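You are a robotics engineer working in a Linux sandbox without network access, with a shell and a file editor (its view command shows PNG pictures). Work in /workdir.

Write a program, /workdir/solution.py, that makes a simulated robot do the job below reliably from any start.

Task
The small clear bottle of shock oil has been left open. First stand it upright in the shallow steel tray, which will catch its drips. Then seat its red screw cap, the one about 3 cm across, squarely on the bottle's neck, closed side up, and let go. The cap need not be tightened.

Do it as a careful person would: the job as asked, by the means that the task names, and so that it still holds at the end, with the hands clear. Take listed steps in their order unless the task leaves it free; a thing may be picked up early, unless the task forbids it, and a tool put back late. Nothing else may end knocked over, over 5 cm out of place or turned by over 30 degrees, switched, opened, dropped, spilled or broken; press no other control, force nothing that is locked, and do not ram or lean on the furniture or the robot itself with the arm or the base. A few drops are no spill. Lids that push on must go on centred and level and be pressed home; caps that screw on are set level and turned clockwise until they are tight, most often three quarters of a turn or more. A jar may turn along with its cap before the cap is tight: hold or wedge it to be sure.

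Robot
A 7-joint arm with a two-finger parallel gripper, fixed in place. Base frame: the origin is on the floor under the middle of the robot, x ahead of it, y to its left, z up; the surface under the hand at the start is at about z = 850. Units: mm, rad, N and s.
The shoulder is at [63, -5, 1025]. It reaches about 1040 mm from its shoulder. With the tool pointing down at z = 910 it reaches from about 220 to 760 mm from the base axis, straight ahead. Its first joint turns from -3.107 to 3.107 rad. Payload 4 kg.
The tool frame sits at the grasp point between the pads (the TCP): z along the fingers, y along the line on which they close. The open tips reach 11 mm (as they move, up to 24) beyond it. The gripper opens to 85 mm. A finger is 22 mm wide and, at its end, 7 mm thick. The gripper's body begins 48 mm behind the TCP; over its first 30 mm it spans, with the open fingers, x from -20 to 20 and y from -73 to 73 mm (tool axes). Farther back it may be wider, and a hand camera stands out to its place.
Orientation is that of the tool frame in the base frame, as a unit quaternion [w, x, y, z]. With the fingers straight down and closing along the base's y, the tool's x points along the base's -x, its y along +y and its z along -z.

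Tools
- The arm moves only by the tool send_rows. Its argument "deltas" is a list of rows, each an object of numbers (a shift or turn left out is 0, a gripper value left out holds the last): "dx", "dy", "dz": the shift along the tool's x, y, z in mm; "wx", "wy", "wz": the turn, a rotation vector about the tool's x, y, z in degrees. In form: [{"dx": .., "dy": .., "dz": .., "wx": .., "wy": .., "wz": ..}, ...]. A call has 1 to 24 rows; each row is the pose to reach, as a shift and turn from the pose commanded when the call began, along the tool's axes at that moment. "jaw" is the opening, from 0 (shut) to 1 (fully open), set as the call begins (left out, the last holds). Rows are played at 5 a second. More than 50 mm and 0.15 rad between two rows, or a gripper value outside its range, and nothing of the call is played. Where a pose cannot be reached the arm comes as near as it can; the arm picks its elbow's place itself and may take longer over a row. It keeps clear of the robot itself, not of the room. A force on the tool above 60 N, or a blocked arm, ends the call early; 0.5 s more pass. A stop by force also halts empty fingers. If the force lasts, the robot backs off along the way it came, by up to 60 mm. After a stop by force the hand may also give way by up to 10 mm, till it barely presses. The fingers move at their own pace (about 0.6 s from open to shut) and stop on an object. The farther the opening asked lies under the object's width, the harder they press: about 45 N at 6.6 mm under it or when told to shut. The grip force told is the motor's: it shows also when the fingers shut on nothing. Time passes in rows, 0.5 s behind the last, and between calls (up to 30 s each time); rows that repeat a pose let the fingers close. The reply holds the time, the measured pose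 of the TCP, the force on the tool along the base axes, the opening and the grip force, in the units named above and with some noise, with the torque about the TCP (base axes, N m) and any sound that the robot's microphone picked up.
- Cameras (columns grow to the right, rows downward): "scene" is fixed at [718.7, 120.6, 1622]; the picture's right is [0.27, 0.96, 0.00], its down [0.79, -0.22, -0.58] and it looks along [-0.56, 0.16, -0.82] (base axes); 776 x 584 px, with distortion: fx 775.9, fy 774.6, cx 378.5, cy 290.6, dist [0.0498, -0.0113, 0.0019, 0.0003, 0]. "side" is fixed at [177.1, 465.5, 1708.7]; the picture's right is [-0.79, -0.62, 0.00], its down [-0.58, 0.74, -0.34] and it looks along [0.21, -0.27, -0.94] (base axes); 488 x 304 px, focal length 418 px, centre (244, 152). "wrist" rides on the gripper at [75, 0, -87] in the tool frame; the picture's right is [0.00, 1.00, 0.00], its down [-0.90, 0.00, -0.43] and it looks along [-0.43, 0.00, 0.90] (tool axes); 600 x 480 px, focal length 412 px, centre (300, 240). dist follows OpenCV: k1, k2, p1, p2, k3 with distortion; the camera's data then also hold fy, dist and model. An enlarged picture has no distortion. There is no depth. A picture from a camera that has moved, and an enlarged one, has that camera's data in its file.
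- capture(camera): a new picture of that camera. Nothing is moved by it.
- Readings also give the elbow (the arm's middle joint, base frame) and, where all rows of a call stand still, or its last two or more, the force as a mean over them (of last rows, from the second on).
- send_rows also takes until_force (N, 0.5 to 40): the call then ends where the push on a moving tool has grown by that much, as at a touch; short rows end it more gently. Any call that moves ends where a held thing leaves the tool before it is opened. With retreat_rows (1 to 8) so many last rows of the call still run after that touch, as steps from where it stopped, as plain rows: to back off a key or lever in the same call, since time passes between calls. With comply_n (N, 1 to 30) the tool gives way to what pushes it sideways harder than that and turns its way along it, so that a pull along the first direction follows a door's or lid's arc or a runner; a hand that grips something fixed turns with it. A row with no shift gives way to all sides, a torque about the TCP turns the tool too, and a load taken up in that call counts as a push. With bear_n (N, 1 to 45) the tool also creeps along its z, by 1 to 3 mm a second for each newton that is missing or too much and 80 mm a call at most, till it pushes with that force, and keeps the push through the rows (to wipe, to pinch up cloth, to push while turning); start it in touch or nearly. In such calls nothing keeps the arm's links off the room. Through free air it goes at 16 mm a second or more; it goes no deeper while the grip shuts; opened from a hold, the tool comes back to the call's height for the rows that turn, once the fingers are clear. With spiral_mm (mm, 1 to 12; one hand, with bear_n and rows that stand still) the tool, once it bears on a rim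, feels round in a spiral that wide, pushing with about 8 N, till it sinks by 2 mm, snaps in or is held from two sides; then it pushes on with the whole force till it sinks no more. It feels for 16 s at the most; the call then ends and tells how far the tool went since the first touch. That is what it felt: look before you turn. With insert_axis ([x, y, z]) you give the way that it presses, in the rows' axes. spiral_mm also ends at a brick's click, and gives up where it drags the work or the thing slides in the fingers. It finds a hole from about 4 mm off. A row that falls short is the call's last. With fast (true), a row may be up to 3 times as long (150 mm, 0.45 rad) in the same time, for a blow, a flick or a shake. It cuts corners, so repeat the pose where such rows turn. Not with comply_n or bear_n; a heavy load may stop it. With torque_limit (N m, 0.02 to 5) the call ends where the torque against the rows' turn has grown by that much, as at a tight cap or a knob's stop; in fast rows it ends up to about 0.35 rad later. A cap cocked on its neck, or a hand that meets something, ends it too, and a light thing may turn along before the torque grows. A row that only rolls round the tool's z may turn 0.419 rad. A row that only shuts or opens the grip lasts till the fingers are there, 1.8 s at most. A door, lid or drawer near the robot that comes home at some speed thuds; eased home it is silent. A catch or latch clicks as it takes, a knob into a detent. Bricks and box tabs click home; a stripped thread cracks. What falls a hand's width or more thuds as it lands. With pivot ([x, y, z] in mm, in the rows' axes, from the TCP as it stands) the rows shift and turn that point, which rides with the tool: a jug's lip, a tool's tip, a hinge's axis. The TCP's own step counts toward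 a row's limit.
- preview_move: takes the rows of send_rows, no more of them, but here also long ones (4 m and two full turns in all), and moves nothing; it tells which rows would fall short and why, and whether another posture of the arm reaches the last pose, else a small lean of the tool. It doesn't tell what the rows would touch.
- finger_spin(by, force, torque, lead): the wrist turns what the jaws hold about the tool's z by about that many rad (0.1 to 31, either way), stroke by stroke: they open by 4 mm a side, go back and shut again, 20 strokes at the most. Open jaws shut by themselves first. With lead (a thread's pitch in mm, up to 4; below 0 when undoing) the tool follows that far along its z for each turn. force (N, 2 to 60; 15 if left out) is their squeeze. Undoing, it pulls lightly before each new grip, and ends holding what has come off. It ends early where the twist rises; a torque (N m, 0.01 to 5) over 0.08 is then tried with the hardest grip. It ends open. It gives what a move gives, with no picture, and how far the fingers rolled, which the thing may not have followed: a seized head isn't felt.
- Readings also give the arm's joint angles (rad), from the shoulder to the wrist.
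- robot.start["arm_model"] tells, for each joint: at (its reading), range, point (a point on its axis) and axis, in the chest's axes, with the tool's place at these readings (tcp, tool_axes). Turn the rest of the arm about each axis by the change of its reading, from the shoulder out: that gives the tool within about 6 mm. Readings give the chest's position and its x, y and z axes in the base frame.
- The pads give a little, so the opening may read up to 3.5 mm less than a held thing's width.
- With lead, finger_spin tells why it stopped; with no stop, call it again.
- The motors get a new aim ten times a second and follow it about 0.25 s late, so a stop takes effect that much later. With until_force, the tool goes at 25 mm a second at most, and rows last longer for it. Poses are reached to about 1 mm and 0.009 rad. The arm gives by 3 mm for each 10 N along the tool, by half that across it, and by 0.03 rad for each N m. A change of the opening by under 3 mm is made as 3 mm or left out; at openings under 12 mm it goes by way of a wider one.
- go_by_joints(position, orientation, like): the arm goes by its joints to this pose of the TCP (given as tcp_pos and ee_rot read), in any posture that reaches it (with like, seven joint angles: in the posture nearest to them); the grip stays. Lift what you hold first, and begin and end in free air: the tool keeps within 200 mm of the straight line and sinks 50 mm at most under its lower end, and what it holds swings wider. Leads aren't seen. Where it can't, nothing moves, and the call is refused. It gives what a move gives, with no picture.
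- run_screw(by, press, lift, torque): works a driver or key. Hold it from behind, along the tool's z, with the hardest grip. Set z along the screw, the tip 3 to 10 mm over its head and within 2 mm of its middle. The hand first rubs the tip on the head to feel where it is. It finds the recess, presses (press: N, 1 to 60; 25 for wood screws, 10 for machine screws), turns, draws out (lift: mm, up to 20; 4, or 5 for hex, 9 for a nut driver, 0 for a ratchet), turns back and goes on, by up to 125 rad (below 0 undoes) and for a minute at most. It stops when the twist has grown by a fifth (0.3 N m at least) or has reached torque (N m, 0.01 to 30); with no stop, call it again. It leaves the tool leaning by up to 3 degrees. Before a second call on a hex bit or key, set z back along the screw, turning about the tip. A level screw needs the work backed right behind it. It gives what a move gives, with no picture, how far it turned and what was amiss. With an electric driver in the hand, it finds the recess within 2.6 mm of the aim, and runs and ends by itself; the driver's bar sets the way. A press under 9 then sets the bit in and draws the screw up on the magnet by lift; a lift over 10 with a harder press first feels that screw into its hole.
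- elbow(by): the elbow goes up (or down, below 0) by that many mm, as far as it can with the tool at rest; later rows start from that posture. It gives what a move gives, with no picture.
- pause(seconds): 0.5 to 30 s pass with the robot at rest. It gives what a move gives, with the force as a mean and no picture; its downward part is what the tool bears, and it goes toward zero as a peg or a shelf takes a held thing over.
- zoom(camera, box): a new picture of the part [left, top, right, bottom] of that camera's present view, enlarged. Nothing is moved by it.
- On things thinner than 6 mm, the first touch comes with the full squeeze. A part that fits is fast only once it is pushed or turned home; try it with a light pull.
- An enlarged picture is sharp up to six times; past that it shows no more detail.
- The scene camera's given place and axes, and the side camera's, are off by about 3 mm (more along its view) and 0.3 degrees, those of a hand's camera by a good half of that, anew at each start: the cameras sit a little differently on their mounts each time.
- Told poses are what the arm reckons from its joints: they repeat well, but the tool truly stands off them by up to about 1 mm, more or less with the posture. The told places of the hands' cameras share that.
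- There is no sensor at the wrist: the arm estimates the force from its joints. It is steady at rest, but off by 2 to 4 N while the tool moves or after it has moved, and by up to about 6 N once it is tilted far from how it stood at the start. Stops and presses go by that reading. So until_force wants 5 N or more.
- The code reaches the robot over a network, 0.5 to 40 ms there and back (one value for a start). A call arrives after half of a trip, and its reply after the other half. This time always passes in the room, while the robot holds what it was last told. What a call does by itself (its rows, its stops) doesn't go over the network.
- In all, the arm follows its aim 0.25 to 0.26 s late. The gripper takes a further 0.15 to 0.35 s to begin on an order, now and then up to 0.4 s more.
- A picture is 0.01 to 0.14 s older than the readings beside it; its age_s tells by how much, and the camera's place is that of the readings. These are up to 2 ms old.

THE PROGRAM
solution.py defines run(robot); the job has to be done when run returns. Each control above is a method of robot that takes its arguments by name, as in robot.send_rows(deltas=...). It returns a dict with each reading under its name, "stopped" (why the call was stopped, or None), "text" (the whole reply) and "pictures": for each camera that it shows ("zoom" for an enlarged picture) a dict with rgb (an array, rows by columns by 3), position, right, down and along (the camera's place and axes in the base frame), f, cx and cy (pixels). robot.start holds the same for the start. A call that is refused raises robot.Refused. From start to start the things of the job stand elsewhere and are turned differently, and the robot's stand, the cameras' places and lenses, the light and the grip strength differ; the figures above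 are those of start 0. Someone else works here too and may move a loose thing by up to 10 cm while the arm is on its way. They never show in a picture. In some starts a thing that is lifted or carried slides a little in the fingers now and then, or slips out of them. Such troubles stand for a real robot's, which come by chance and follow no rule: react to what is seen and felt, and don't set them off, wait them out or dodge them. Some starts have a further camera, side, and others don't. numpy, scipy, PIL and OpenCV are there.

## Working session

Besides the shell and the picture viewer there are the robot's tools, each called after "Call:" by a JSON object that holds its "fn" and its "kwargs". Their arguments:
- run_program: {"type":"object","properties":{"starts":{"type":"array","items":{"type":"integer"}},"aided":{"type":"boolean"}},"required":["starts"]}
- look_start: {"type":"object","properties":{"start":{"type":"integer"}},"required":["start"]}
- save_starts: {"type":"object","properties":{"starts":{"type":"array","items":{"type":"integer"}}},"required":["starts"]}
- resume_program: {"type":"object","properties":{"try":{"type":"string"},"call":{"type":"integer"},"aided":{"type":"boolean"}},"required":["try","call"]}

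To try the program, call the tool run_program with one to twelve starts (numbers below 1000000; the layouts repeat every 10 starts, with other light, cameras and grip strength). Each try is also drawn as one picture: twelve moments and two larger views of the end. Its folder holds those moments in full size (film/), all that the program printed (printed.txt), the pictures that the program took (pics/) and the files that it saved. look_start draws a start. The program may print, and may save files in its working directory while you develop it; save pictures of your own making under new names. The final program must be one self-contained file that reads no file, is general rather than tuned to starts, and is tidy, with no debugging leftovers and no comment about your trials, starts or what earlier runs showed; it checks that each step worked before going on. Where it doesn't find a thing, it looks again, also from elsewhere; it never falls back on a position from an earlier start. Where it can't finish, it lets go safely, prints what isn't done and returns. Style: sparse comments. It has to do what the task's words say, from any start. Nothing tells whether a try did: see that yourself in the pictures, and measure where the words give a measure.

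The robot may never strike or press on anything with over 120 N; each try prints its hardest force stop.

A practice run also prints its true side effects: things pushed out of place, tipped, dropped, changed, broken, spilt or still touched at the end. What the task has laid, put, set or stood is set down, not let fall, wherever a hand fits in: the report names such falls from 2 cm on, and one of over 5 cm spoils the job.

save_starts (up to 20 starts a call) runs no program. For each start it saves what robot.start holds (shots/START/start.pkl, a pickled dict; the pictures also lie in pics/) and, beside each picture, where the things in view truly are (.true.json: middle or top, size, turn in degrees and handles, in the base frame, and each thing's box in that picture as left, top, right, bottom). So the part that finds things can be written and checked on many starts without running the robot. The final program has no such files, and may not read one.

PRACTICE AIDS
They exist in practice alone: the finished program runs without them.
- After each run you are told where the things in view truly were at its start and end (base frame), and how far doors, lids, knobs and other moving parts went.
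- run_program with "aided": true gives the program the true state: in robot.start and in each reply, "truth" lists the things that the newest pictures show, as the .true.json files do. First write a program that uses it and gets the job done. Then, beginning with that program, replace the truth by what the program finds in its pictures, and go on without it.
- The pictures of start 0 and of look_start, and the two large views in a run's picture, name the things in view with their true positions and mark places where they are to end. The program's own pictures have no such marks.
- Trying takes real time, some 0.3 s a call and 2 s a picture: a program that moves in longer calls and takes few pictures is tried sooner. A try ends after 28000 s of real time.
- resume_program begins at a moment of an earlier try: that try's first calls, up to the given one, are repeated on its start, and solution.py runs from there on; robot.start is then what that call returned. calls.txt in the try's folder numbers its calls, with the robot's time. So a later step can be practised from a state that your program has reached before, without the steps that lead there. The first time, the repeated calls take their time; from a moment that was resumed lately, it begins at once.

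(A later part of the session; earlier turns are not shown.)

Call:
{"fn": "run_program", "kwargs": {"starts": [1050,2051,3052,4053,5054,6055,7056,8057,9058,10059]}}

```text
start 1050: the program ran to its end; ended at 123 s after 84 calls; force stops 0; side effects: none; picture: runs/022_start1050/film.png
truly, at the start (base frame, mm): shock oil bottle middle [455.0, 391.0, 906.0], turned -8.0 degrees; steel parts tray top [314.0, 399.0, 852.0], turned -45.0 degrees; lid middle [441.0, 159.0, 858.0], turned -45.0 degrees
truly, at the end (base frame, mm): shock oil bottle middle [315.0, 401.0, 908.0], turned 5.0 degrees; steel parts tray top [314.0, 399.0, 852.0], turned -45.0 degrees; lid middle [315.0, 401.0, 963.0], turned -10.0 degrees; steel parts tray middle [314.0, 399.0, 860.0], turned -45.0 degrees; front right wheel middle [644.0, 390.0, 966.0], turned to -0.0 degrees (shut 0.0, open 360.0)
truly, parts that move: front right wheel turns from 0 (shut) to 360 (open) degrees: -0 at the start, -0 to -0 on the way, -0 at the end; steering tie rod turns from 0 (shut) to 30 (open) degrees: -0 at the start, -0 to -0 on the way, -0 at the end; steering servo arm turns from 0 (shut) to 30 (open) degrees: 0 at the start, 0 to 0 on the way, 0 at the end; battery strap turns from 0 (shut) to 180 (open) degrees: 180 at the start, 180 to 180 on the way, 180 at the end; front left wheel turns from 0 (shut) to 360 (open) degrees: -0 at the start, -0 to -0 on the way, -0 at the end; rear right wheel turns from 0 (shut) to 360 (open) degrees: -0 at the start, -0 to -0 on the way, -0 at the end; charger mode key slides from 0 (shut) to 1 (open) mm: -0 at the start, -0 to -0 on the way, -0 at the end; charger minus key slides from 0 (shut) to 1 (open) mm: -0 at the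 start, -0 to -0 on the way, -0 at the end
Done: the bottle stands in the tray and its cap sits on the neck.

start 2051: the program ran to its end; ended at 102 s after 83 calls; force stops 0; side effects: none; picture: runs/022_start2051/film.png
truly, at the start (base frame, mm): shock oil bottle middle [501.0, 364.0, 906.0], turned -175.0 degrees; steel parts tray top [475.0, 490.0, 852.0], turned -45.0 degrees; lid middle [602.0, 249.0, 858.0], turned -45.0 degrees
truly, at the end (base frame, mm): shock oil bottle middle [474.0, 487.0, 908.0], turned -166.0 degrees; steel parts tray top [475.0, 490.0, 852.0], turned -45.0 degrees; lid middle [474.0, 487.0, 963.0], turned -20.0 degrees; steel parts tray middle [475.0, 490.0, 860.0], turned -45.0 degrees; front right wheel middle [714.0, 390.0, 966.0], turned to -0.0 degrees (shut 0.0, open 360.0); battery strap middle [773.0, 465.0, 1003.0], turned to 180.0 degrees (shut 0.0, open 180.0); steering tie rod middle [741.0, 342.0, 957.0], turned to -0.0 degrees (shut 0.0, open 30.0); radio power switch middle [513.0, 768.0, 892.0], slid to 0.0 (shut 0.0, open 10.0); steering stick middle [572.0, 762.0, 913.0], turned to -0.0 degrees (shut 0.0, open 25.0); light kit lead middle [727.0, 395.0, 859.0], turned -45.0 degrees; radio transmitter middle [540.0, 795.0, 869.0], turned -45.0 degrees; battery pack middle [819.0, 422.0, 989.0], turned -45.0 degrees; crawler chassis middle [809.0, 412.0, 967.0], turned -45.0 degrees; throttle stick middle [507.0, 828.0, 913.0], turned to 0.0 degrees (shut 0.0, open 25.0); rear right wheel middle [824.0, 499.0, 966.0], turned to -0.0 degrees (shut 0.0, open 360.0); cleaning brush middle [304.0, 799.0, 867.0], turned 35.0 degrees
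truly, parts that move: front right wheel turns from 0 (shut) to 360 (open) degrees: -0 at the start, -0 to -0 on the way, -0 at the end; battery strap turns from 0 (shut) to 180 (open) degrees: 180 at the start, 180 to 180 on the way, 180 at the end; steering tie rod turns from 0 (shut) to 30 (open) degrees: -0 at the start, -0 to -0 on the way, -0 at the end; steering stick turns from 0 (shut) to 25 (open) degrees: -0 at the start, -0 to -0 on the way, -0 at the end; rear right wheel turns from 0 (shut) to 360 (open) degrees: -0 at the start, -0 to -0 on the way, -0 at the end; front left wheel turns from 0 (shut) to 360 (open) degrees: -0 at the start, -0 to -0 on the way, -0 at the end; radio power switch slides from 0 (shut) to 10 (open) mm: 0 at the start, 0 to 0 on the way, 0 at the end; left steering knuckle turns from 0 (shut) to 28 (open) degrees: 0 at the start, 0 to 0 on the way, 0 at the end
Done: the bottle stands in the tray and its cap sits on the neck.

start 3052: the program ran to its end; ended at 102 s after 74 calls; force stops 0; side effects: none; picture: runs/022_start3052/film.png
truly, at the start (base frame, mm): shock oil bottle middle [571.0, 392.0, 906.0], turned 38.0 degrees; steel parts tray top [363.0, 448.0, 852.0], turned -45.0 degrees; lid middle [490.0, 207.0, 858.0], turned -45.0 degrees
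truly, at the end (base frame, mm): shock oil bottle middle [364.0, 447.0, 908.0], turned 56.0 degrees; steel parts tray top [363.0, 448.0, 852.0], turned -45.0 degrees; lid middle [364.0, 447.0, 963.0], turned -20.0 degrees; steel parts tray middle [363.0, 448.0, 860.0], turned -45.0 degrees; front right wheel middle [679.0, 425.0, 966.0], turned to -0.0 degrees (shut 0.0, open 360.0); battery strap middle [738.0, 500.0, 1003.0], turned to 180.0 degrees (shut 0.0, open 180.0); cream pack plug middle [740.0, 518.0, 1009.0], turned 142.0 degrees; light kit lead middle [692.0, 430.0, 859.0], turned -45.0 degrees
truly, parts that move: front right wheel turns from 0 (shut) to 360 (open) degrees: -0 at the start, -0 to -0 on the way, -0 at the end; battery strap turns from 0 (shut) to 180 (open) degrees: 180 at the start, 180 to 180 on the way, 180 at the end; front left wheel turns from 0 (shut) to 360 (open) degrees: -0 at the start, -0 to -0 on the way, -0 at the end; rear right wheel turns from 0 (shut) to 360 (open) degrees: -0 at the start, -0 to -0 on the way, -0 at the end; steering tie rod turns from 0 (shut) to 30 (open) degrees: -0 at the start, -0 to -0 on the way, -0 at the end; steering servo arm turns from 0 (shut) to 30 (open) degrees: 0 at the start, 0 to 0 on the way, 0 at the end
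Done: the bottle stands in the tray and its cap sits on the neck.

start 4053: the program ran to its end; ended at 106 s after 77 calls; force stops 0; side effects: none; picture: runs/022_start4053/film.png
truly, at the start (base frame, mm): shock oil bottle middle [633.0, 120.0, 906.0], turned -132.0 degrees; steel parts tray top [527.0, 470.0, 852.0], turned -45.0 degrees; lid middle [654.0, 230.0, 858.0], turned -45.0 degrees
truly, at the end (base frame, mm): shock oil bottle middle [527.0, 470.0, 908.0], turned -99.0 degrees; steel parts tray top [527.0, 470.0, 852.0], turned -45.0 degrees; lid middle [527.0, 470.0, 963.0], turned -21.0 degrees; steel parts tray middle [527.0, 470.0, 860.0], turned -45.0 degrees; front right wheel middle [750.0, 354.0, 966.0], turned to -0.0 degrees (shut 0.0, open 360.0); right steering knuckle middle [757.0, 347.0, 963.0], turned to 0.0 degrees (shut 0.0, open 28.0); cream pack plug middle [811.0, 447.0, 1009.0], turned 142.0 degrees; battery strap middle [809.0, 430.0, 1003.0], turned to 180.0 degrees (shut 0.0, open 180.0); radio power switch middle [548.0, 733.0, 892.0], slid to 0.0 (shut 0.0, open 10.0); steering stick middle [608.0, 727.0, 913.0], turned to -0.0 degrees (shut 0.0, open 25.0); steering tie rod middle [776.0, 307.0, 957.0], turned to -0.0 degrees (shut 0.0, open 30.0); steering servo arm middle [783.0, 311.0, 962.0], turned to 0.0 degrees (shut 0.0, open 30.0); radio transmitter middle [575.0, 759.0, 869.0], turned -45.0 degrees; light kit lead middle [763.0, 360.0, 859.0], turned -45.0 degrees; throttle stick middle [543.0, 792.0, 913.0], turned to 0.0 degrees (shut 0.0, open 25.0); crawler chassis middle [844.0, 377.0, 967.0], turned -45.0 degrees
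truly, parts that move: front right wheel turns from 0 (shut) to 360 (open) degrees: -0 at the start, -0 to -0 on the way, -0 at the end; right steering knuckle turns from 0 (shut) to 28 (open) degrees: 0 at the start, 0 to 0 on the way, 0 at the end; radio power switch slides from 0 (shut) to 10 (open) mm: 0 at the start, 0 to 0 on the way, 0 at the end; steering stick turns from 0 (shut) to 25 (open) degrees: -0 at the start, -0 to -0 on the way, -0 at the end; steering tie rod turns from 0 (shut) to 30 (open) degrees: -0 at the start, -0 to -0 on the way, -0 at the end; steering servo arm turns from 0 (shut) to 30 (open) degrees: 0 at the start, 0 to 0 on the way, 0 at the end; throttle stick turns from 0 (shut) to 25 (open) degrees: 0 at the start, 0 to 0 on the way, 0 at the end; front left wheel turns from 0 (shut) to 360 (open) degrees: -0 at the start, -0 to -0 on the way, -0 at the end
Done: the bottle stands in the tray and its cap sits on the neck.

start 5054: the program ran to its end; ended at 97 s after 82 calls; force stops 0; side effects: none; picture: runs/022_start5054/film.png
truly, at the start (base frame, mm): shock oil bottle middle [452.0, 245.0, 906.0], turned -107.0 degrees; steel parts tray top [343.0, 357.0, 852.0], turned -45.0 degrees; lid middle [470.0, 117.0, 858.0], turned -45.0 degrees; steel parts tray middle [343.0, 357.0, 860.0], turned -45.0 degrees; front right wheel middle [679.0, 354.0, 966.0], turned to -0.0 degrees (shut 0.0, open 360.0); steering tie rod middle [706.0, 306.0, 957.0], turned to -0.0 degrees (shut 0.0, open 30.0); steering servo arm middle [712.0, 311.0, 962.0], turned to 0.0 degrees (shut 0.0, open 30.0); cream pack balance plug middle [730.0, 410.0, 988.0], turned 10.0 degrees; front left wheel middle [752.0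, 282.0, 938.0], turned to -0.0 degrees (shut 0.0, open 360.0)
truly, at the end (base frame, mm): shock oil bottle middle [343.0, 359.0, 908.0], turned -87.0 degrees; steel parts tray top [343.0, 357.0, 852.0], turned -45.0 degrees; lid middle [343.0, 359.0, 963.0], turned -9.0 degrees; steel parts tray middle [343.0, 357.0, 860.0], turned -45.0 degrees; front right wheel middle [679.0, 354.0, 966.0], turned to -0.0 degrees (shut 0.0, open 360.0)
truly, parts that move: front right wheel turns from 0 (shut) to 360 (open) degrees: -0 at the start, -0 to -0 on the way, -0 at the end; steering tie rod turns from 0 (shut) to 30 (open) degrees: -0 at the start, -0 to -0 on the way, -0 at the end; steering servo arm turns from 0 (shut) to 30 (open) degrees: 0 at the start, 0 to 0 on the way, 0 at the end; front left wheel turns from 0 (shut) to 360 (open) degrees: -0 at the start, -0 to -0 on the way, -0 at the end; rear right wheel turns from 0 (shut) to 360 (open) degrees: -0 at the start, -0 to -0 on the way, -0 at the end; radio power switch slides from 0 (shut) to 10 (open) mm: 0 at the start, 0 to 0 on the way, 0 at the end; steering stick turns from 0 (shut) to 25 (open) degrees: -0 at the start, -0 to -0 on the way, -0 at the end
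Done: the bottle stands in the tray and its cap sits on the neck.

start 6055: the program ran to its end; ended at 91 s after 69 calls; force stops 0; side effects: none; picture: runs/022_start6055/film.png
truly, at the start (base frame, mm): shock oil bottle middle [544.0, 460.0, 906.0], turned 108.0 degrees; steel parts tray top [379.0, 393.0, 852.0], turned -45.0 degrees; lid middle [506.0, 153.0, 858.0], turned -45.0 degrees; steel parts tray middle [379.0, 393.0, 860.0], turned -45.0 degrees
truly, at the end (base frame, mm): shock oil bottle middle [379.0, 393.0, 908.0], turned 119.0 degrees; steel parts tray top [379.0, 393.0, 852.0], turned -45.0 degrees; lid middle [379.0, 393.0, 963.0], turned -13.0 degrees; steel parts tray middle [379.0, 393.0, 860.0], turned -45.0 degrees; front right wheel middle [714.0, 390.0, 966.0], turned to -0.0 degrees (shut 0.0, open 360.0); steering tie rod middle [741.0, 342.0, 957.0], turned to -0.0 degrees (shut 0.0, open 30.0)
truly, parts that move: front right wheel turns from 0 (shut) to 360 (open) degrees: -0 at the start, -0 to -0 on the way, -0 at the end; steering tie rod turns from 0 (shut) to 30 (open) degrees: -0 at the start, -0 to -0 on the way, -0 at the end; battery strap turns from 0 (shut) to 180 (open) degrees: 180 at the start, 180 to 180 on the way, 180 at the end; radio power switch slides from 0 (shut) to 10 (open) mm: 0 at the start, 0 to 0 on the way, 0 at the end; front left wheel turns from 0 (shut) to 360 (open) degrees: -0 at the start, -0 to -0 on the way, -0 at the end
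Done: the bottle stands in the tray and its cap sits on the neck.

start 7056: the program ran to its end; ended at 108 s after 77 calls; force stops 0; side effects: none; picture: runs/022_start7056/film.png
truly, at the start (base frame, mm): shock oil bottle middle [503.0, 306.0, 906.0], turned -76.0 degrees; steel parts tray top [493.0, 508.0, 852.0], turned -45.0 degrees; lid middle [621.0, 268.0, 858.0], turned -45.0 degrees
truly, at the end (base frame, mm): shock oil bottle middle [495.0, 507.0, 908.0], turned -61.0 degrees; steel parts tray top [493.0, 508.0, 852.0], turned -45.0 degrees; lid middle [495.0, 507.0, 963.0], turned -21.0 degrees; steel parts tray middle [493.0, 508.0, 860.0], turned -45.0 degrees; front right wheel middle [714.0, 390.0, 966.0], turned to -0.0 degrees (shut 0.0, open 360.0); cream pack balance plug middle [765.0, 446.0, 988.0], turned 10.0 degrees; cream pack plug middle [776.0, 483.0, 1009.0], turned 142.0 degrees; battery strap middle [773.0, 465.0, 1003.0], turned to 180.0 degrees (shut 0.0, open 180.0); balance wire middle [778.0, 440.0, 995.0]; radio power switch middle [513.0, 768.0, 892.0], slid to 0.0 (shut 0.0, open 10.0); balance wire middle [780.0, 437.0, 996.0]; steering stick middle [572.0, 762.0, 913.0], turned to -0.0 degrees (shut 0.0, open 25.0); balance wire middle [782.0, 441.0, 996.0]; steering tie rod middle [741.0, 342.0, 957.0], turned to -0.0 degrees (shut 0.0, open 30.0); pack wire middle [791.0, 460.0, 1002.0]; pack wire middle [794.0, 463.0, 1003.0]
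truly, parts that move: front right wheel turns from 0 (shut) to 360 (open) degrees: -0 at the start, -0 to -0 on the way, -0 at the end; battery strap turns from 0 (shut) to 180 (open) degrees: 180 at the start, 180 to 180 on the way, 180 at the end; radio power switch slides from 0 (shut) to 10 (open) mm: 0 at the start, 0 to 0 on the way, 0 at the end; steering stick turns from 0 (shut) to 25 (open) degrees: -0 at the start, -0 to -0 on the way, -0 at the end; steering tie rod turns from 0 (shut) to 30 (open) degrees: -0 at the start, -0 to -0 on the way, -0 at the end; front left wheel turns from 0 (shut) to 360 (open) degrees: -0 at the start, -0 to -0 on the way, -0 at the end; left steering knuckle turns from 0 (shut) to 28 (open) degrees: 0 at the start, 0 to 0 on the way, 0 at the end
Done: the bottle stands in the tray and its cap sits on the neck.

start 8057: the program ran to its end; ended at 91 s after 71 calls; force stops 0; side effects: none; picture: runs/022_start8057/film.png
truly, at the start (base frame, mm): shock oil bottle middle [489.0, 439.0, 906.0], turned 14.0 degrees; steel parts tray top [367.0, 381.0, 852.0], turned -45.0 degrees; lid middle [494.0, 141.0, 858.0], turned -45.0 degrees; steel parts tray middle [367.0, 381.0, 860.0], turned -45.0 degrees
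truly, at the end (base frame, mm): shock oil bottle middle [367.0, 380.0, 908.0], turned 19.0 degrees; steel parts tray top [367.0, 381.0, 852.0], turned -45.0 degrees; lid middle [367.0, 380.0, 963.0], turned -12.0 degrees; steel parts tray middle [367.0, 381.0, 860.0], turned -45.0 degrees; front right wheel middle [714.0, 390.0, 966.0], turned to -0.0 degrees (shut 0.0, open 360.0)
truly, parts that move: front right wheel turns from 0 (shut) to 360 (open) degrees: -0 at the start, -0 to -0 on the way, -0 at the end; steering tie rod turns from 0 (shut) to 30 (open) degrees: -0 at the start, -0 to -0 on the way, -0 at the end; front left wheel turns from 0 (shut) to 360 (open) degrees: -0 at the start, -0 to -0 on the way, -0 at the end; radio power switch slides from 0 (shut) to 10 (open) mm: 0 at the start, 0 to 0 on the way, 0 at the end; charger mode key slides from 0 (shut) to 1 (open) mm: -0 at the start, -0 to -0 on the way, -0 at the end; steering stick turns from 0 (shut) to 25 (open) degrees: -0 at the start, -0 to -0 on the way, -0 at the end; rear right wheel turns from 0 (shut) to 360 (open) degrees: -0 at the start, -0 to -0 on the way, -0 at the end; charger minus key slides from 0 (shut) to 1 (open) mm: -0 at the start, -0 to -0 on the way, -0 at the end
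Done: the bottle stands in the tray and its cap sits on the neck.

start 9058: the program ran to its end; ended at 93 s after 74 calls; force stops 0; side effects: none; picture: runs/022_start9058/film.png
truly, at the start (base frame, mm): shock oil bottle middle [443.0, 236.0, 906.0], turned 140.0 degrees; steel parts tray top [336.0, 421.0, 852.0], turned -45.0 degrees; lid middle [463.0, 180.0, 858.0], turned -45.0 degrees; steel parts tray middle [336.0, 421.0, 860.0], turned -45.0 degrees; front right wheel middle [644.0, 390.0, 966.0], turned to -0.0 degrees (shut 0.0, open 360.0)
truly, at the end (base frame, mm): shock oil bottle middle [337.0, 422.0, 908.0], turned 164.0 degrees; steel parts tray top [336.0, 421.0, 852.0], turned -45.0 degrees; lid middle [337.0, 422.0, 963.0], turned -13.0 degrees; steel parts tray middle [336.0, 421.0, 860.0], turned -45.0 degrees; front right wheel middle [644.0, 390.0, 966.0], turned to -0.0 degrees (shut 0.0, open 360.0); battery strap middle [703.0, 465.0, 1003.0], turned to 180.0 degrees (shut 0.0, open 180.0); light kit lead middle [656.0, 395.0, 859.0], turned -45.0 degrees
truly, parts that move: front right wheel turns from 0 (shut) to 360 (open) degrees: -0 at the start, -0 to -0 on the way, -0 at the end; battery strap turns from 0 (shut) to 180 (open) degrees: 180 at the start, 180 to 180 on the way, 180 at the end; front left wheel turns from 0 (shut) to 360 (open) degrees: -0 at the start, -0 to -0 on the way, -0 at the end; steering tie rod turns from 0 (shut) to 30 (open) degrees: -0 at the start, -0 to -0 on the way, -0 at the end; radio power switch slides from 0 (shut) to 10 (open) mm: 0 at the start, 0 to 0 on the way, 0 at the end; steering stick turns from 0 (shut) to 25 (open) degrees: -0 at the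 start, -0 to -0 on the way, -0 at the end; throttle stick turns from 0 (shut) to 25 (open) degrees: 0 at the start, 0 to 0 on the way, 0 at the end
Done: the bottle stands in the tray and its cap sits on the neck.

start 10059: the program ran to its end; ended at 99 s after 73 calls; force stops 0; side effects: none; picture: runs/022_start10059/film.png
truly, at the start (base frame, mm): shock oil bottle middle [457.0, 328.0, 906.0], turned 62.0 degrees; steel parts tray top [435.0, 521.0, 852.0], turned -45.0 degrees; lid middle [563.0, 280.0, 858.0], turned -45.0 degrees; steering tie rod middle [670.0, 342.0, 957.0], turned to -0.0 degrees (shut 0.0, open 30.0); front left wheel middle [716.0, 317.0, 938.0], turned to -0.0 degrees (shut 0.0, open 360.0); left steering knuckle middle [709.0, 325.0, 941.0], turned to 0.0 degrees (shut 0.0, open 28.0)
truly, at the end (base frame, mm): shock oil bottle middle [436.0, 519.0, 908.0], turned 77.0 degrees; steel parts tray top [435.0, 521.0, 852.0], turned -45.0 degrees; lid middle [436.0, 519.0, 963.0], turned -20.0 degrees; steel parts tray middle [435.0, 521.0, 860.0], turned -45.0 degrees; front right wheel middle [644.0, 390.0, 966.0], turned to -0.0 degrees (shut 0.0, open 360.0); cream pack plug middle [705.0, 483.0, 1009.0], turned 142.0 degrees; battery strap middle [703.0, 465.0, 1003.0], turned to 180.0 degrees (shut 0.0, open 180.0); steering stick middle [502.0, 762.0, 913.0], turned to -0.0 degrees (shut 0.0, open 25.0); radio power switch middle [442.0, 768.0, 892.0], slid to 0.0 (shut 0.0, open 10.0); pack wire middle [721.0, 460.0, 1002.0]; steering tie rod middle [670.0, 342.0, 957.0], turned to -0.0 degrees (shut 0.0, open 30.0); radio transmitter middle [469.0, 795.0, 869.0], turned -45.0 degrees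; light kit lead middle [656.0, 395.0, 859.0], turned -45.0 degrees; throttle stick middle [437.0, 827.0, 913.0], turned to 0.0 degrees (shut 0.0, open 25.0); battery pack middle [749.0, 422.0, 989.0], turned -45.0 degrees; crawler chassis middle [738.0, 412.0, 967.0], turned -45.0 degrees
truly, parts that move: steering tie rod turns from 0 (shut) to 30 (open) degrees: -0 at the start, -0 to -0 on the way, -0 at the end; front left wheel turns from 0 (shut) to 360 (open) degrees: -0 at the start, -0 to -0 on the way, -0 at the end; left steering knuckle turns from 0 (shut) to 28 (open) degrees: 0 at the start, 0 to 0 on the way, 0 at the end; front right wheel turns from 0 (shut) to 360 (open) degrees: -0 at the start, -0 to -0 on the way, -0 at the end; battery strap turns from 0 (shut) to 180 (open) degrees: 180 at the start, 180 to 180 on the way, 180 at the end; rear right wheel turns from 0 (shut) to 360 (open) degrees: -0 at the start, -0 to -0 on the way, -0 at the end; steering stick turns from 0 (shut) to 25 (open) degrees: -0 at the start, -0 to -0 on the way, -0 at the end; radio power switch slides from 0 (shut) to 10 (open) mm: 0 at the start, 0 to 0 on the way, 0 at the end
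Done: the bottle stands in the tray and its cap sits on the neck.
```

```bash
cd /workdir; ls; cat dev/build.sh; wc -l dev/src/*.py; ls runs | tail -5
```

```text
__pycache__
dev
pics
runs
shots
solution.py
start0
#!/bin/bash
# usage: build.sh [extra files...]
cd /workdir; cat dev/src/[a-e]_*.py "$@" > solution.py; python -m py_compile solution.py && wc -l solution.py
   80 dev/src/a_head.py
  275 dev/src/b_vision.py
  160 dev/src/c_arm.py
  175 dev/src/d_eyes.py
  351 dev/src/e_job.py
 1041 total
022_start5054
022_start6055
022_start7056
022_start8057
022_start9058
```

```bash
cd /workdir; cat dev/src/a_head.py dev/src/c_arm.py dev/src/d_eyes.py
```

```text
"""Stand the open shock oil bottle in the steel tray, then seat its red cap on the neck.

Lengths are in mm and in the base frame. A hand pose is (x, y, z, yaw, lean): the point between
the finger tips, the way that the hand camera faces and how far the fingers tip that way, in degrees.
"""
from collections import namedtuple
from contextlib import suppress

import cv2
import numpy as np
from scipy import ndimage
from scipy.optimize import least_squares
from scipy.spatial.transform import Rotation

UP = np.array([0.0, 0.0, 1.0])
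BENCH_Z = 850.0

# Turned shapes as (radius, height above the middle).
CAP = [(13.84, -7.85), (13.84, 6.7), (13.5, 7.5), (12.7, 7.85)]
COLLAR = [(13.93, -0.55), (13.93, 0.55)]
BOTTLE = [(23.0, -97.0), (23.0, -18.0), (15.0, 0.0), (12.0, 17.0)]
CAP_RADIUS, CAP_HALF_HEIGHT = 13.84, 7.85
COLLAR_HEIGHT = 96.5      # the bottle's red collar, above its foot
BOTTLE_RADIUS, NECK_WIDTH = 21.0, 22.0
NECK_HEIGHT, NECK_PINCH = 16.5, 6.5      # above the collar
CAP_SEATED, CAP_ON_RIM = 15.4, 24.2      # the cap's middle above the collar
TRAY_HALF, TRAY_RIM, TRAY_FLOOR = np.array([65.0, 42.5]), 20.0, 2.0

PINCH = 19.0              # from the TCP to the point between the finger tips
CAMERA_AXIS = np.array([-0.43, 0.0, 0.9])
TRAVEL = 240.0            # height above the bench of the empty hand
HOVER, OVER_RIM = 41.0, TRAY_RIM + 15
UPPER_ARM, FOREARM, HAND_LENGTH = 421.0, 315.0, 328.0
WRIST_REACH, WRIST_BEND = 680.0, np.radians(111)
TURNS = np.arange(-30.0, -331.0, -15.0)      # yaws, against the bearing, that the last joint allows
LEANS = (10.0, 20.0, 30.0)
LEAN_BACK, LEAN_AHEAD = -52.0, 38.0          # as far as the hand can lean at the bench
OPENING, SQUEEZE = 50.0, 3.6

Sighting = namedtuple("Sighting", "centre axis score")


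class Setback(Exception):
    """A step did not work; the job can be taken up again after a new look."""


class OutOfReach(Setback):
    """The arm cannot take a pose."""


class GiveUp(Exception):
    """The job cannot be finished."""


def unit(vector):
    return vector / max(np.linalg.norm(vector), 1e-9)


def apart(a, b):
    """Level distance."""
    return np.linalg.norm(np.asarray(a)[..., :2] - np.asarray(b)[..., :2], axis=-1)


def at_height(place, z):
    """A point or pose, brought to another height."""
    return np.array([place[0], place[1], z, *place[3:]])


def shifted(place, shift):
    return np.array([*(place[:3] + shift), *place[3:]])


def yaw_of(vector):
    return np.degrees(np.arctan2(vector[1], vector[0]))


def heading(yaw):
    return np.array([np.cos(np.radians(yaw)), np.sin(np.radians(yaw)), 0.0])


# ---------------------------------------------------------------- arm

def hand_frame(pose):
    return Rotation.from_euler("ZY", [pose[3], -pose[4]], degrees=True).as_matrix() @ np.diag([-1.0, 1.0, -1.0])


def tcp_of(pose):
    return pose[:3] - PINCH * hand_frame(pose)[:, 2]


def finger_tip(width):
    """How far the tips reach beyond the TCP."""
    return np.interp(width, [0, 28, 50, 85], [24.0, 23.0, 20.5, 11.0])


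def hand_underside(width):
    """Points, in tool axes, just clear of the side of the hand that comes down first."""
    half = width / 2
    plates = [(-12, 12, half, half + 9, finger_tip(width)), (-13, 13, half, half + 20, 0),
              (-22, 22, half, half + 34, -22), (-25, 25, 0, 78, -46),
              (-50, 50, 0, 50, -76), (-68, 106, 0, 28, -78), (-56, 56, 0, 40, -150), (-56, 56, 0, 40, -220)]
    return np.array([(x, side * y, z) for x0, x1, y0, y1, z in plates for side in (-1, 1)
                     for x in np.linspace(x0, x1, int((x1 - x0) / 12) + 2)
                     for y in np.linspace(y0, y1, int((y1 - y0) / 12) + 2)])


class Arm:
    """Moves between hand poses; `tcp` and `frame` follow what was last commanded."""

    def __init__(self, robot):
        self.robot, self.state = robot, robot.start
        joints = robot.start["arm_model"]["point"]
        self.shoulder = np.add(robot.start["chest position"], [joints[0][0], joints[0][1], joints[1][2]])
        self.adopt_measured()

    @property
    def width(self):
        return self.state["gripper_width"]

    @property
    def point(self):
        tcp, frame = self.measured()
        return tcp + PINCH * frame[:, 2]

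    def measured(self):
        w, x, y, z = self.state["ee_rot"]
        return np.array(self.state["tcp_pos"], float), Rotation.from_quat([x, y, z, w]).as_matrix()

    def adopt_measured(self):
        self.tcp, self.frame = self.measured()
        yaw = np.degrees(np.arctan2(-self.frame[0, 1], self.frame[1, 1]))
        wound = self.bearing(self.tcp) + np.degrees(self.state["joint angles"][6]) - 180
        yaw += 360 * round((wound - yaw) / 360)
        lean = np.degrees(np.arctan2(-self.frame[2, 0], -self.frame[2, 2]))
        self.pose = np.array([*self.point, yaw, lean])

    def bearing(self, point):
        return yaw_of(point[:3] - self.shoulder)

    def overreaches(self, pose):
        """Whether a pose stretches the arm, or bends the wrist, too far."""
        fingers = hand_frame(pose)[:, 2]
        span = pose[:3] - HAND_LENGTH * fingers - self.shoulder
        length = np.linalg.norm(span)
        droop = np.arccos(np.clip((length ** 2 + FOREARM ** 2 - UPPER_ARM ** 2) / (2 * length * FOREARM), -1, 1))
        forearm = Rotation.from_rotvec(droop * unit(np.cross(UP, span))).apply(span / length)
        return length > WRIST_REACH or forearm @ fingers < np.cos(WRIST_BEND)

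    def reaches(self, pose):
        wrist = pose[:3] - HAND_LENGTH * hand_frame(pose)[:, 2]
        return apart(wrist, self.shoulder) > 130 and not self.overreaches(pose)

    def drawn_in(self, pose):
        """A pose, brought towards the base until the arm reaches it."""
        while self.overreaches(pose) and apart(pose, self.shoulder) > 280:
            pose = shifted(pose, -2 * heading(self.bearing(pose)))
        return pose

    def easy_pose(self, point):
        """The usual pose at a point, leaning no more than the reach asks for."""
        poses = [np.array([*point, self.bearing(point) + TURNS[0], lean]) for lean in LEANS]
        return next((pose for pose in poses if self.reaches(pose)), None)

    def fingers(self):
        """Corners of the space that each finger and its links take up."""
        tcp, frame = self.measured()
        half, tip = self.width / 2, finger_tip(self.width) + 0.8
        pad = (12, [(half - 0.3, tip), (half + 14, tip), (half - 0.3, -20), (half + 22, -20)])
        links = (20, [(half - 2, -14), (half + 26, -14), (half - 8, -50), (78, -50)])
        return [tcp + np.array([(x, side * y, z) for x in (-depth, depth) for y, z in corners]) @ frame.T
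                for depth, corners in (pad, links) for side in (-1, 1)]

    def unwind(self):
        """Bring an elbow that is swung to the side back over the arm, as all other moves expect."""
        for bearing in self.bearing(self.pose) + np.array([0, -20, 20, -45, 45]):
            if abs(self.state["joint angles"][2]) < 0.6:
                return
            pose = self.easy_pose(at_height(self.shoulder + 400 * heading(bearing), self.pose[2]))
            x, y, z, w = Rotation.from_matrix(hand_frame(pose)).as_quat().tolist()
            posture = np.radians([bearing, 15, 0, 70, 0, 90, 180 + TURNS[0]]).tolist()
            with suppress(self.robot.Refused):
                self.robot.go_by_joints(position=tcp_of(pose).tolist(), orientation=[w, x, y, z], like=posture)
                self.settle()
                self.adopt_measured()

    def settle(self):
        self.state = self.robot.pause(seconds=0.5)

    def jaw(self, width):
        self.state = self.robot.send_rows(deltas=[{"dx": 0.0}] * 2, jaw=width / 85)

    def path(self, start, goal, step):
        """Poses from one to another, swinging round the base."""
        ends = np.array([[apart(p, self.shoulder), self.bearing(p), *p[2:]] for p in (start, goal)])
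        out, swing, rise, *turn = ends[1] - ends[0]
        length = np.linalg.norm([out, np.radians(swing) * ends[:, 0].max(), rise])
        count = int(max(length / step, np.linalg.norm(turn) / 6.0)) + 1
        poses = [self.drawn_in(np.array([*(self.shoulder + radius * heading(bearing))[:2], *rest]))
                 for radius, bearing, *rest in np.linspace(*ends, count + 1)[1:-1]]
        return [pose for a, b in zip([start, *poses], [*poses, goal])
                for pose in np.linspace(a, b, int(np.linalg.norm(b[:3] - a[:3]) / 40) + 2)[1:]]

    def move(self, goal, step=35.0, touch=None):
        """Go to a pose by `step` mm a row; False if a push of `touch` N ended the move."""
        for _ in range(3):
            path = [*self.path(self.pose, goal, step), goal]
            for first in range(0, len(path), 24):
                if not self.play(path[first:first + 24], touch):
                    return False
            if np.linalg.norm(self.point - goal[:3]) < 1.5:
                return True
        raise OutOfReach("the arm does not reach its pose")

    def shift(self, shift, **options):
        return self.move(shifted(self.pose, shift), **options)

    def rise_to(self, z, **options):
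        if z > self.pose[2] + 2:
            self.move(self.drawn_in(at_height(self.pose, z)), **options)

    def play(self, path, touch):
        rows = []
        for pose in path:
            turn = Rotation.from_matrix(self.frame.T @ hand_frame(pose)).as_rotvec(degrees=True)
            values = np.append(self.frame.T @ (tcp_of(pose) - self.tcp), turn).tolist()
            rows.append(dict(zip(("dx", "dy", "dz", "wx", "wy", "wz"), values)))
        self.state = self.robot.send_rows(deltas=rows, **({"until_force": touch} if touch else {}))
        stopped = self.state["stopped"]
        self.pose, self.tcp, self.frame = path[-1], tcp_of(path[-1]), hand_frame(path[-1])
        if stopped or np.linalg.norm(self.point - self.pose[:3]) > 1.0:
            self.settle()
        error = self.point - self.pose[:3]
        if stopped or np.linalg.norm(error) > 1.5:
            self.adopt_measured()
        else:
            self.tcp = self.tcp + 0.3 * error
        if stopped and not (touch and "as was asked" in stopped):
            raise Setback(stopped)
        return not stopped


# ---------------------------------------------------------------- finding things

class Space:
    """The space above the bench in cells; those that no picture shows to be empty may be filled."""

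    def __init__(self, middle, cell=10.0):
        ticks = np.arange(-900, 901, cell)
        self.cell, self.levels = cell, np.arange(cell, 200, cell)
        self.cells = np.stack(np.meshgrid(ticks, ticks, self.levels, indexing="ij"), -1) + middle
        self.votes = np.zeros(self.cells.shape[:3])

    def add(self, view):
        pixels = view.project(self.cells).reshape(len(self.cells), -1, 2)
        self.votes = np.maximum(self.votes + view.sample(emptiness(view), pixels).reshape(self.votes.shape), -6)

    def tops(self, left_out):
        """For each column, the height of what stands on the bench."""
        filled = (self.votes < -1.5) & ~left_out[..., None]
        filled[..., 2:] &= ndimage.binary_opening(filled, np.ones((3, 3, 3)))[..., 2:]
        bodies, _ = ndimage.label(filled)
        standing = np.isin(bodies, bodies[..., 0]) & filled
        return (standing * self.levels).max(-1)

    def columns(self, points):
        index = np.round((points[..., :2] - self.cells[0, 0, 0, :2]) / self.cell).astype(int)
        return tuple(np.moveaxis(np.clip(index, 0, len(self.cells) - 1), -1, 0))


class Eyes:
    """Finds the things and keeps their last sightings; the bottle is known by its collar."""

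    def __init__(self, robot, arm):
        self.robot, self.arm = robot, arm
        self.bench = BENCH_Z
        self.cameras = list(robot.start["pictures"])
        self.first_views = [View(picture) for picture in robot.start["pictures"].values()]
        self.space = Space(at_height(arm.shoulder, BENCH_Z))
        self.last = {}
        self.capped = False
        self.camera_error = 0.0

    def look(self, camera="wrist"):
        view = View(self.robot.capture(camera=camera)["pictures"][camera])
        if camera == "wrist":
            view.back_off(self.camera_error).hide(*self.arm.fingers())
        self.space.add(view)
        return view

    def magnify(self, view, place, half=30.0):
        size = np.clip(half * view.scale(place), 40, 200) * np.array([1.25, 1.0])
        middle = np.clip(view.project(place), size, view.size - size)
        box = [int(side) for side in (*(middle - size), *(middle + size))]
        close = View(self.robot.zoom(camera="wrist", box=box)["pictures"]["zoom"])
        return close.back_off(self.camera_error)

    def go_over(self, place, height=TRAVEL):
        """Bring the hand camera as nearly over a place as the arm reaches; False if that is too far off."""
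        arm = self.arm
        bearing = arm.bearing(place)
        for short in range(50, 300, 20):
            pose = arm.easy_pose(at_height(place[:3] - short * heading(bearing + TURNS[0]), self.bench + height))
            if pose is not None and abs(bearing) < 100:
                with suppress(OutOfReach):
                    arm.rise_to(self.bench + TRAVEL)
                    arm.move(pose)
                return True
        return False

    def leads(self, name):
        """Places worth a close look: the last one known, then from ever more views of the bench."""
        if name in self.last:
            yield self.last[name].centre
        yield from self.spot(name, [*map(self.look, self.cameras), *self.first_views])
        for bearing in sorted((-40, -5, 30, 65), key=lambda b: abs(b - self.arm.bearing(self.arm.pose))):
            if self.go_over(self.arm.shoulder + 480 * heading(bearing), TRAVEL + 100):
                yield from self.spot(name, map(self.look, self.cameras))

    def spotters(self, name):
        """What to look for, and how high above the bench."""
        bottle = [(spot_collars, COLLAR_HEIGHT)]
        if "cap" in self.last and self.arm.width > OPENING - 10:
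            bottle.insert(0, (spot_caps, COLLAR_HEIGHT + (CAP_SEATED + CAP_ON_RIM) / 2))
        return {"tray": [(spot_trays, TRAY_RIM)], "bottle": bottle, "cap": [(spot_caps, CAP_HALF_HEIGHT)]}[name]

    def spot(self, name, views):
        spotted = []
        for view in views:
            middle = view.origin + view.axes[2] * (self.bench - view.origin[2]) / min(view.axes[2][2], -0.5)
            for spotter, height in self.spotters(name):
                spotted += spotter(view, at_height(middle, self.bench + height), 550)
        return [sighting.centre for sighting in sorted(spotted, key=lambda s: -s.score)]

    def find(self, name):
        tried = []
        for place in self.leads(name):
            if all(apart(place, other) > 60 for other in tried) and self.go_over(place):
                tried.append(place)
                if self.see(name, place):
                    return self.last[name]
        raise GiveUp(f"the {name} is not to be found")

    def see(self, name, near):
        """Look for a thing round a place, from where the hand is."""
        view = self.look()
        if name == "tray":
            return self.see_tray(near, view)
        for spotter, height in self.spotters(name):
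            middle = at_height(near[:2], self.bench + height)
            guesses = [spot.centre for spot in spotter(view, middle, 130)]
            if all(apart(guess, middle) > 10 for guess in guesses):
                guesses.append(middle)
            for guess in guesses:
                found = self.measure(view, guess, spotter is spot_caps)
                if found.score > 0.7 and abs(found.centre[2] - guess[2]) < 18:
                    return self.note(name, found, spotter is spot_caps)
        return None

    def see_tray(self, near, view):
        if "bottle" in self.last:
            view.hide(solid(BOTTLE, self.last["bottle"].centre))
        for found in spot_trays(view, at_height(near[:2], self.bench + TRAY_RIM), 200):
            if found.score > 0.7:
                return self.note("tray", found, False)
        return None

    def measure(self, view, guess, is_cap):
        close = self.magnify(view, guess).hide(*self.arm.fingers())
        return fit_cap(close, guess) if is_cap else fit_outline(close, COLLAR, guess)

    def note(self, name, found, is_cap):
        if name == "bottle":
            self.capped = is_cap
            if is_cap:
                self.last["cap"] = found
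                found = Sighting(at_height(found.centre, self.bench + TRAY_FLOOR + COLLAR_HEIGHT), UP, found.score)
        self.last[name] = found
        return found

    def level_by_collar(self):
        """Split the collar's unexpected height between the camera's mount and the bench."""
        collar = self.last["bottle"]
        error = collar.centre[2] - COLLAR_HEIGHT - self.bench
        mount = np.clip(error, -7, 7)
        along = self.arm.frame @ CAMERA_AXIS
        self.camera_error += mount / along[2]
        self.bench += error - mount
        self.last["bottle"] = collar._replace(centre=collar.centre - along * mount / along[2])

    def see_cap_over_collar(self, guess):
        """The cap, in the hand or on the neck, and the collar below it, from one picture."""
        collar = self.last["bottle"].centre
        close = self.magnify(self.look(), (guess.centre + collar) / 2, 36.0)
        cap = fit_outline(close, CAP, guess.centre, guess.axis, self.arm.frame[:, 1])
        close.hide(solid(1.04 * np.array(CAP), cap.centre, cap.axis), *self.arm.fingers())
        collar = fit_outline(close, COLLAR, collar)
        if min(cap.score, collar.score) < 0.5:
            raise Setback("the cap or the neck is not where it should be")
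        self.last["bottle"] = collar
        return cap, collar

    def clutter(self, poses, width, own):
        """For each pose, how many points under the hand lie in something other than the thing at `own`."""
        tray, bottle = self.last["tray"], self.last["bottle"].centre
        ground = self.space.cells[:, :, 0]
        known = (beyond_tray(ground, tray) < 15) | (apart(ground, bottle) < 40) | (apart(ground, own) < 30)
        underside = hand_underside(width)
        points = np.array([tcp_of(pose) + underside @ hand_frame(pose).T for pose in poses])
        heights = points[..., 2] - self.bench
        hit = np.maximum(heights, 0) < self.space.tops(known)[self.space.columns(points)]
        hit |= (abs(beyond_tray(points, tray) + 2) < 6) & (heights < TRAY_RIM + 3)
        if apart(bottle, own) > BOTTLE_RADIUS:
            hit |= (apart(points, bottle) < BOTTLE_RADIUS + 6) & (points[..., 2] < bottle[2] + NECK_HEIGHT + 4)
        return hit.sum(1)
```

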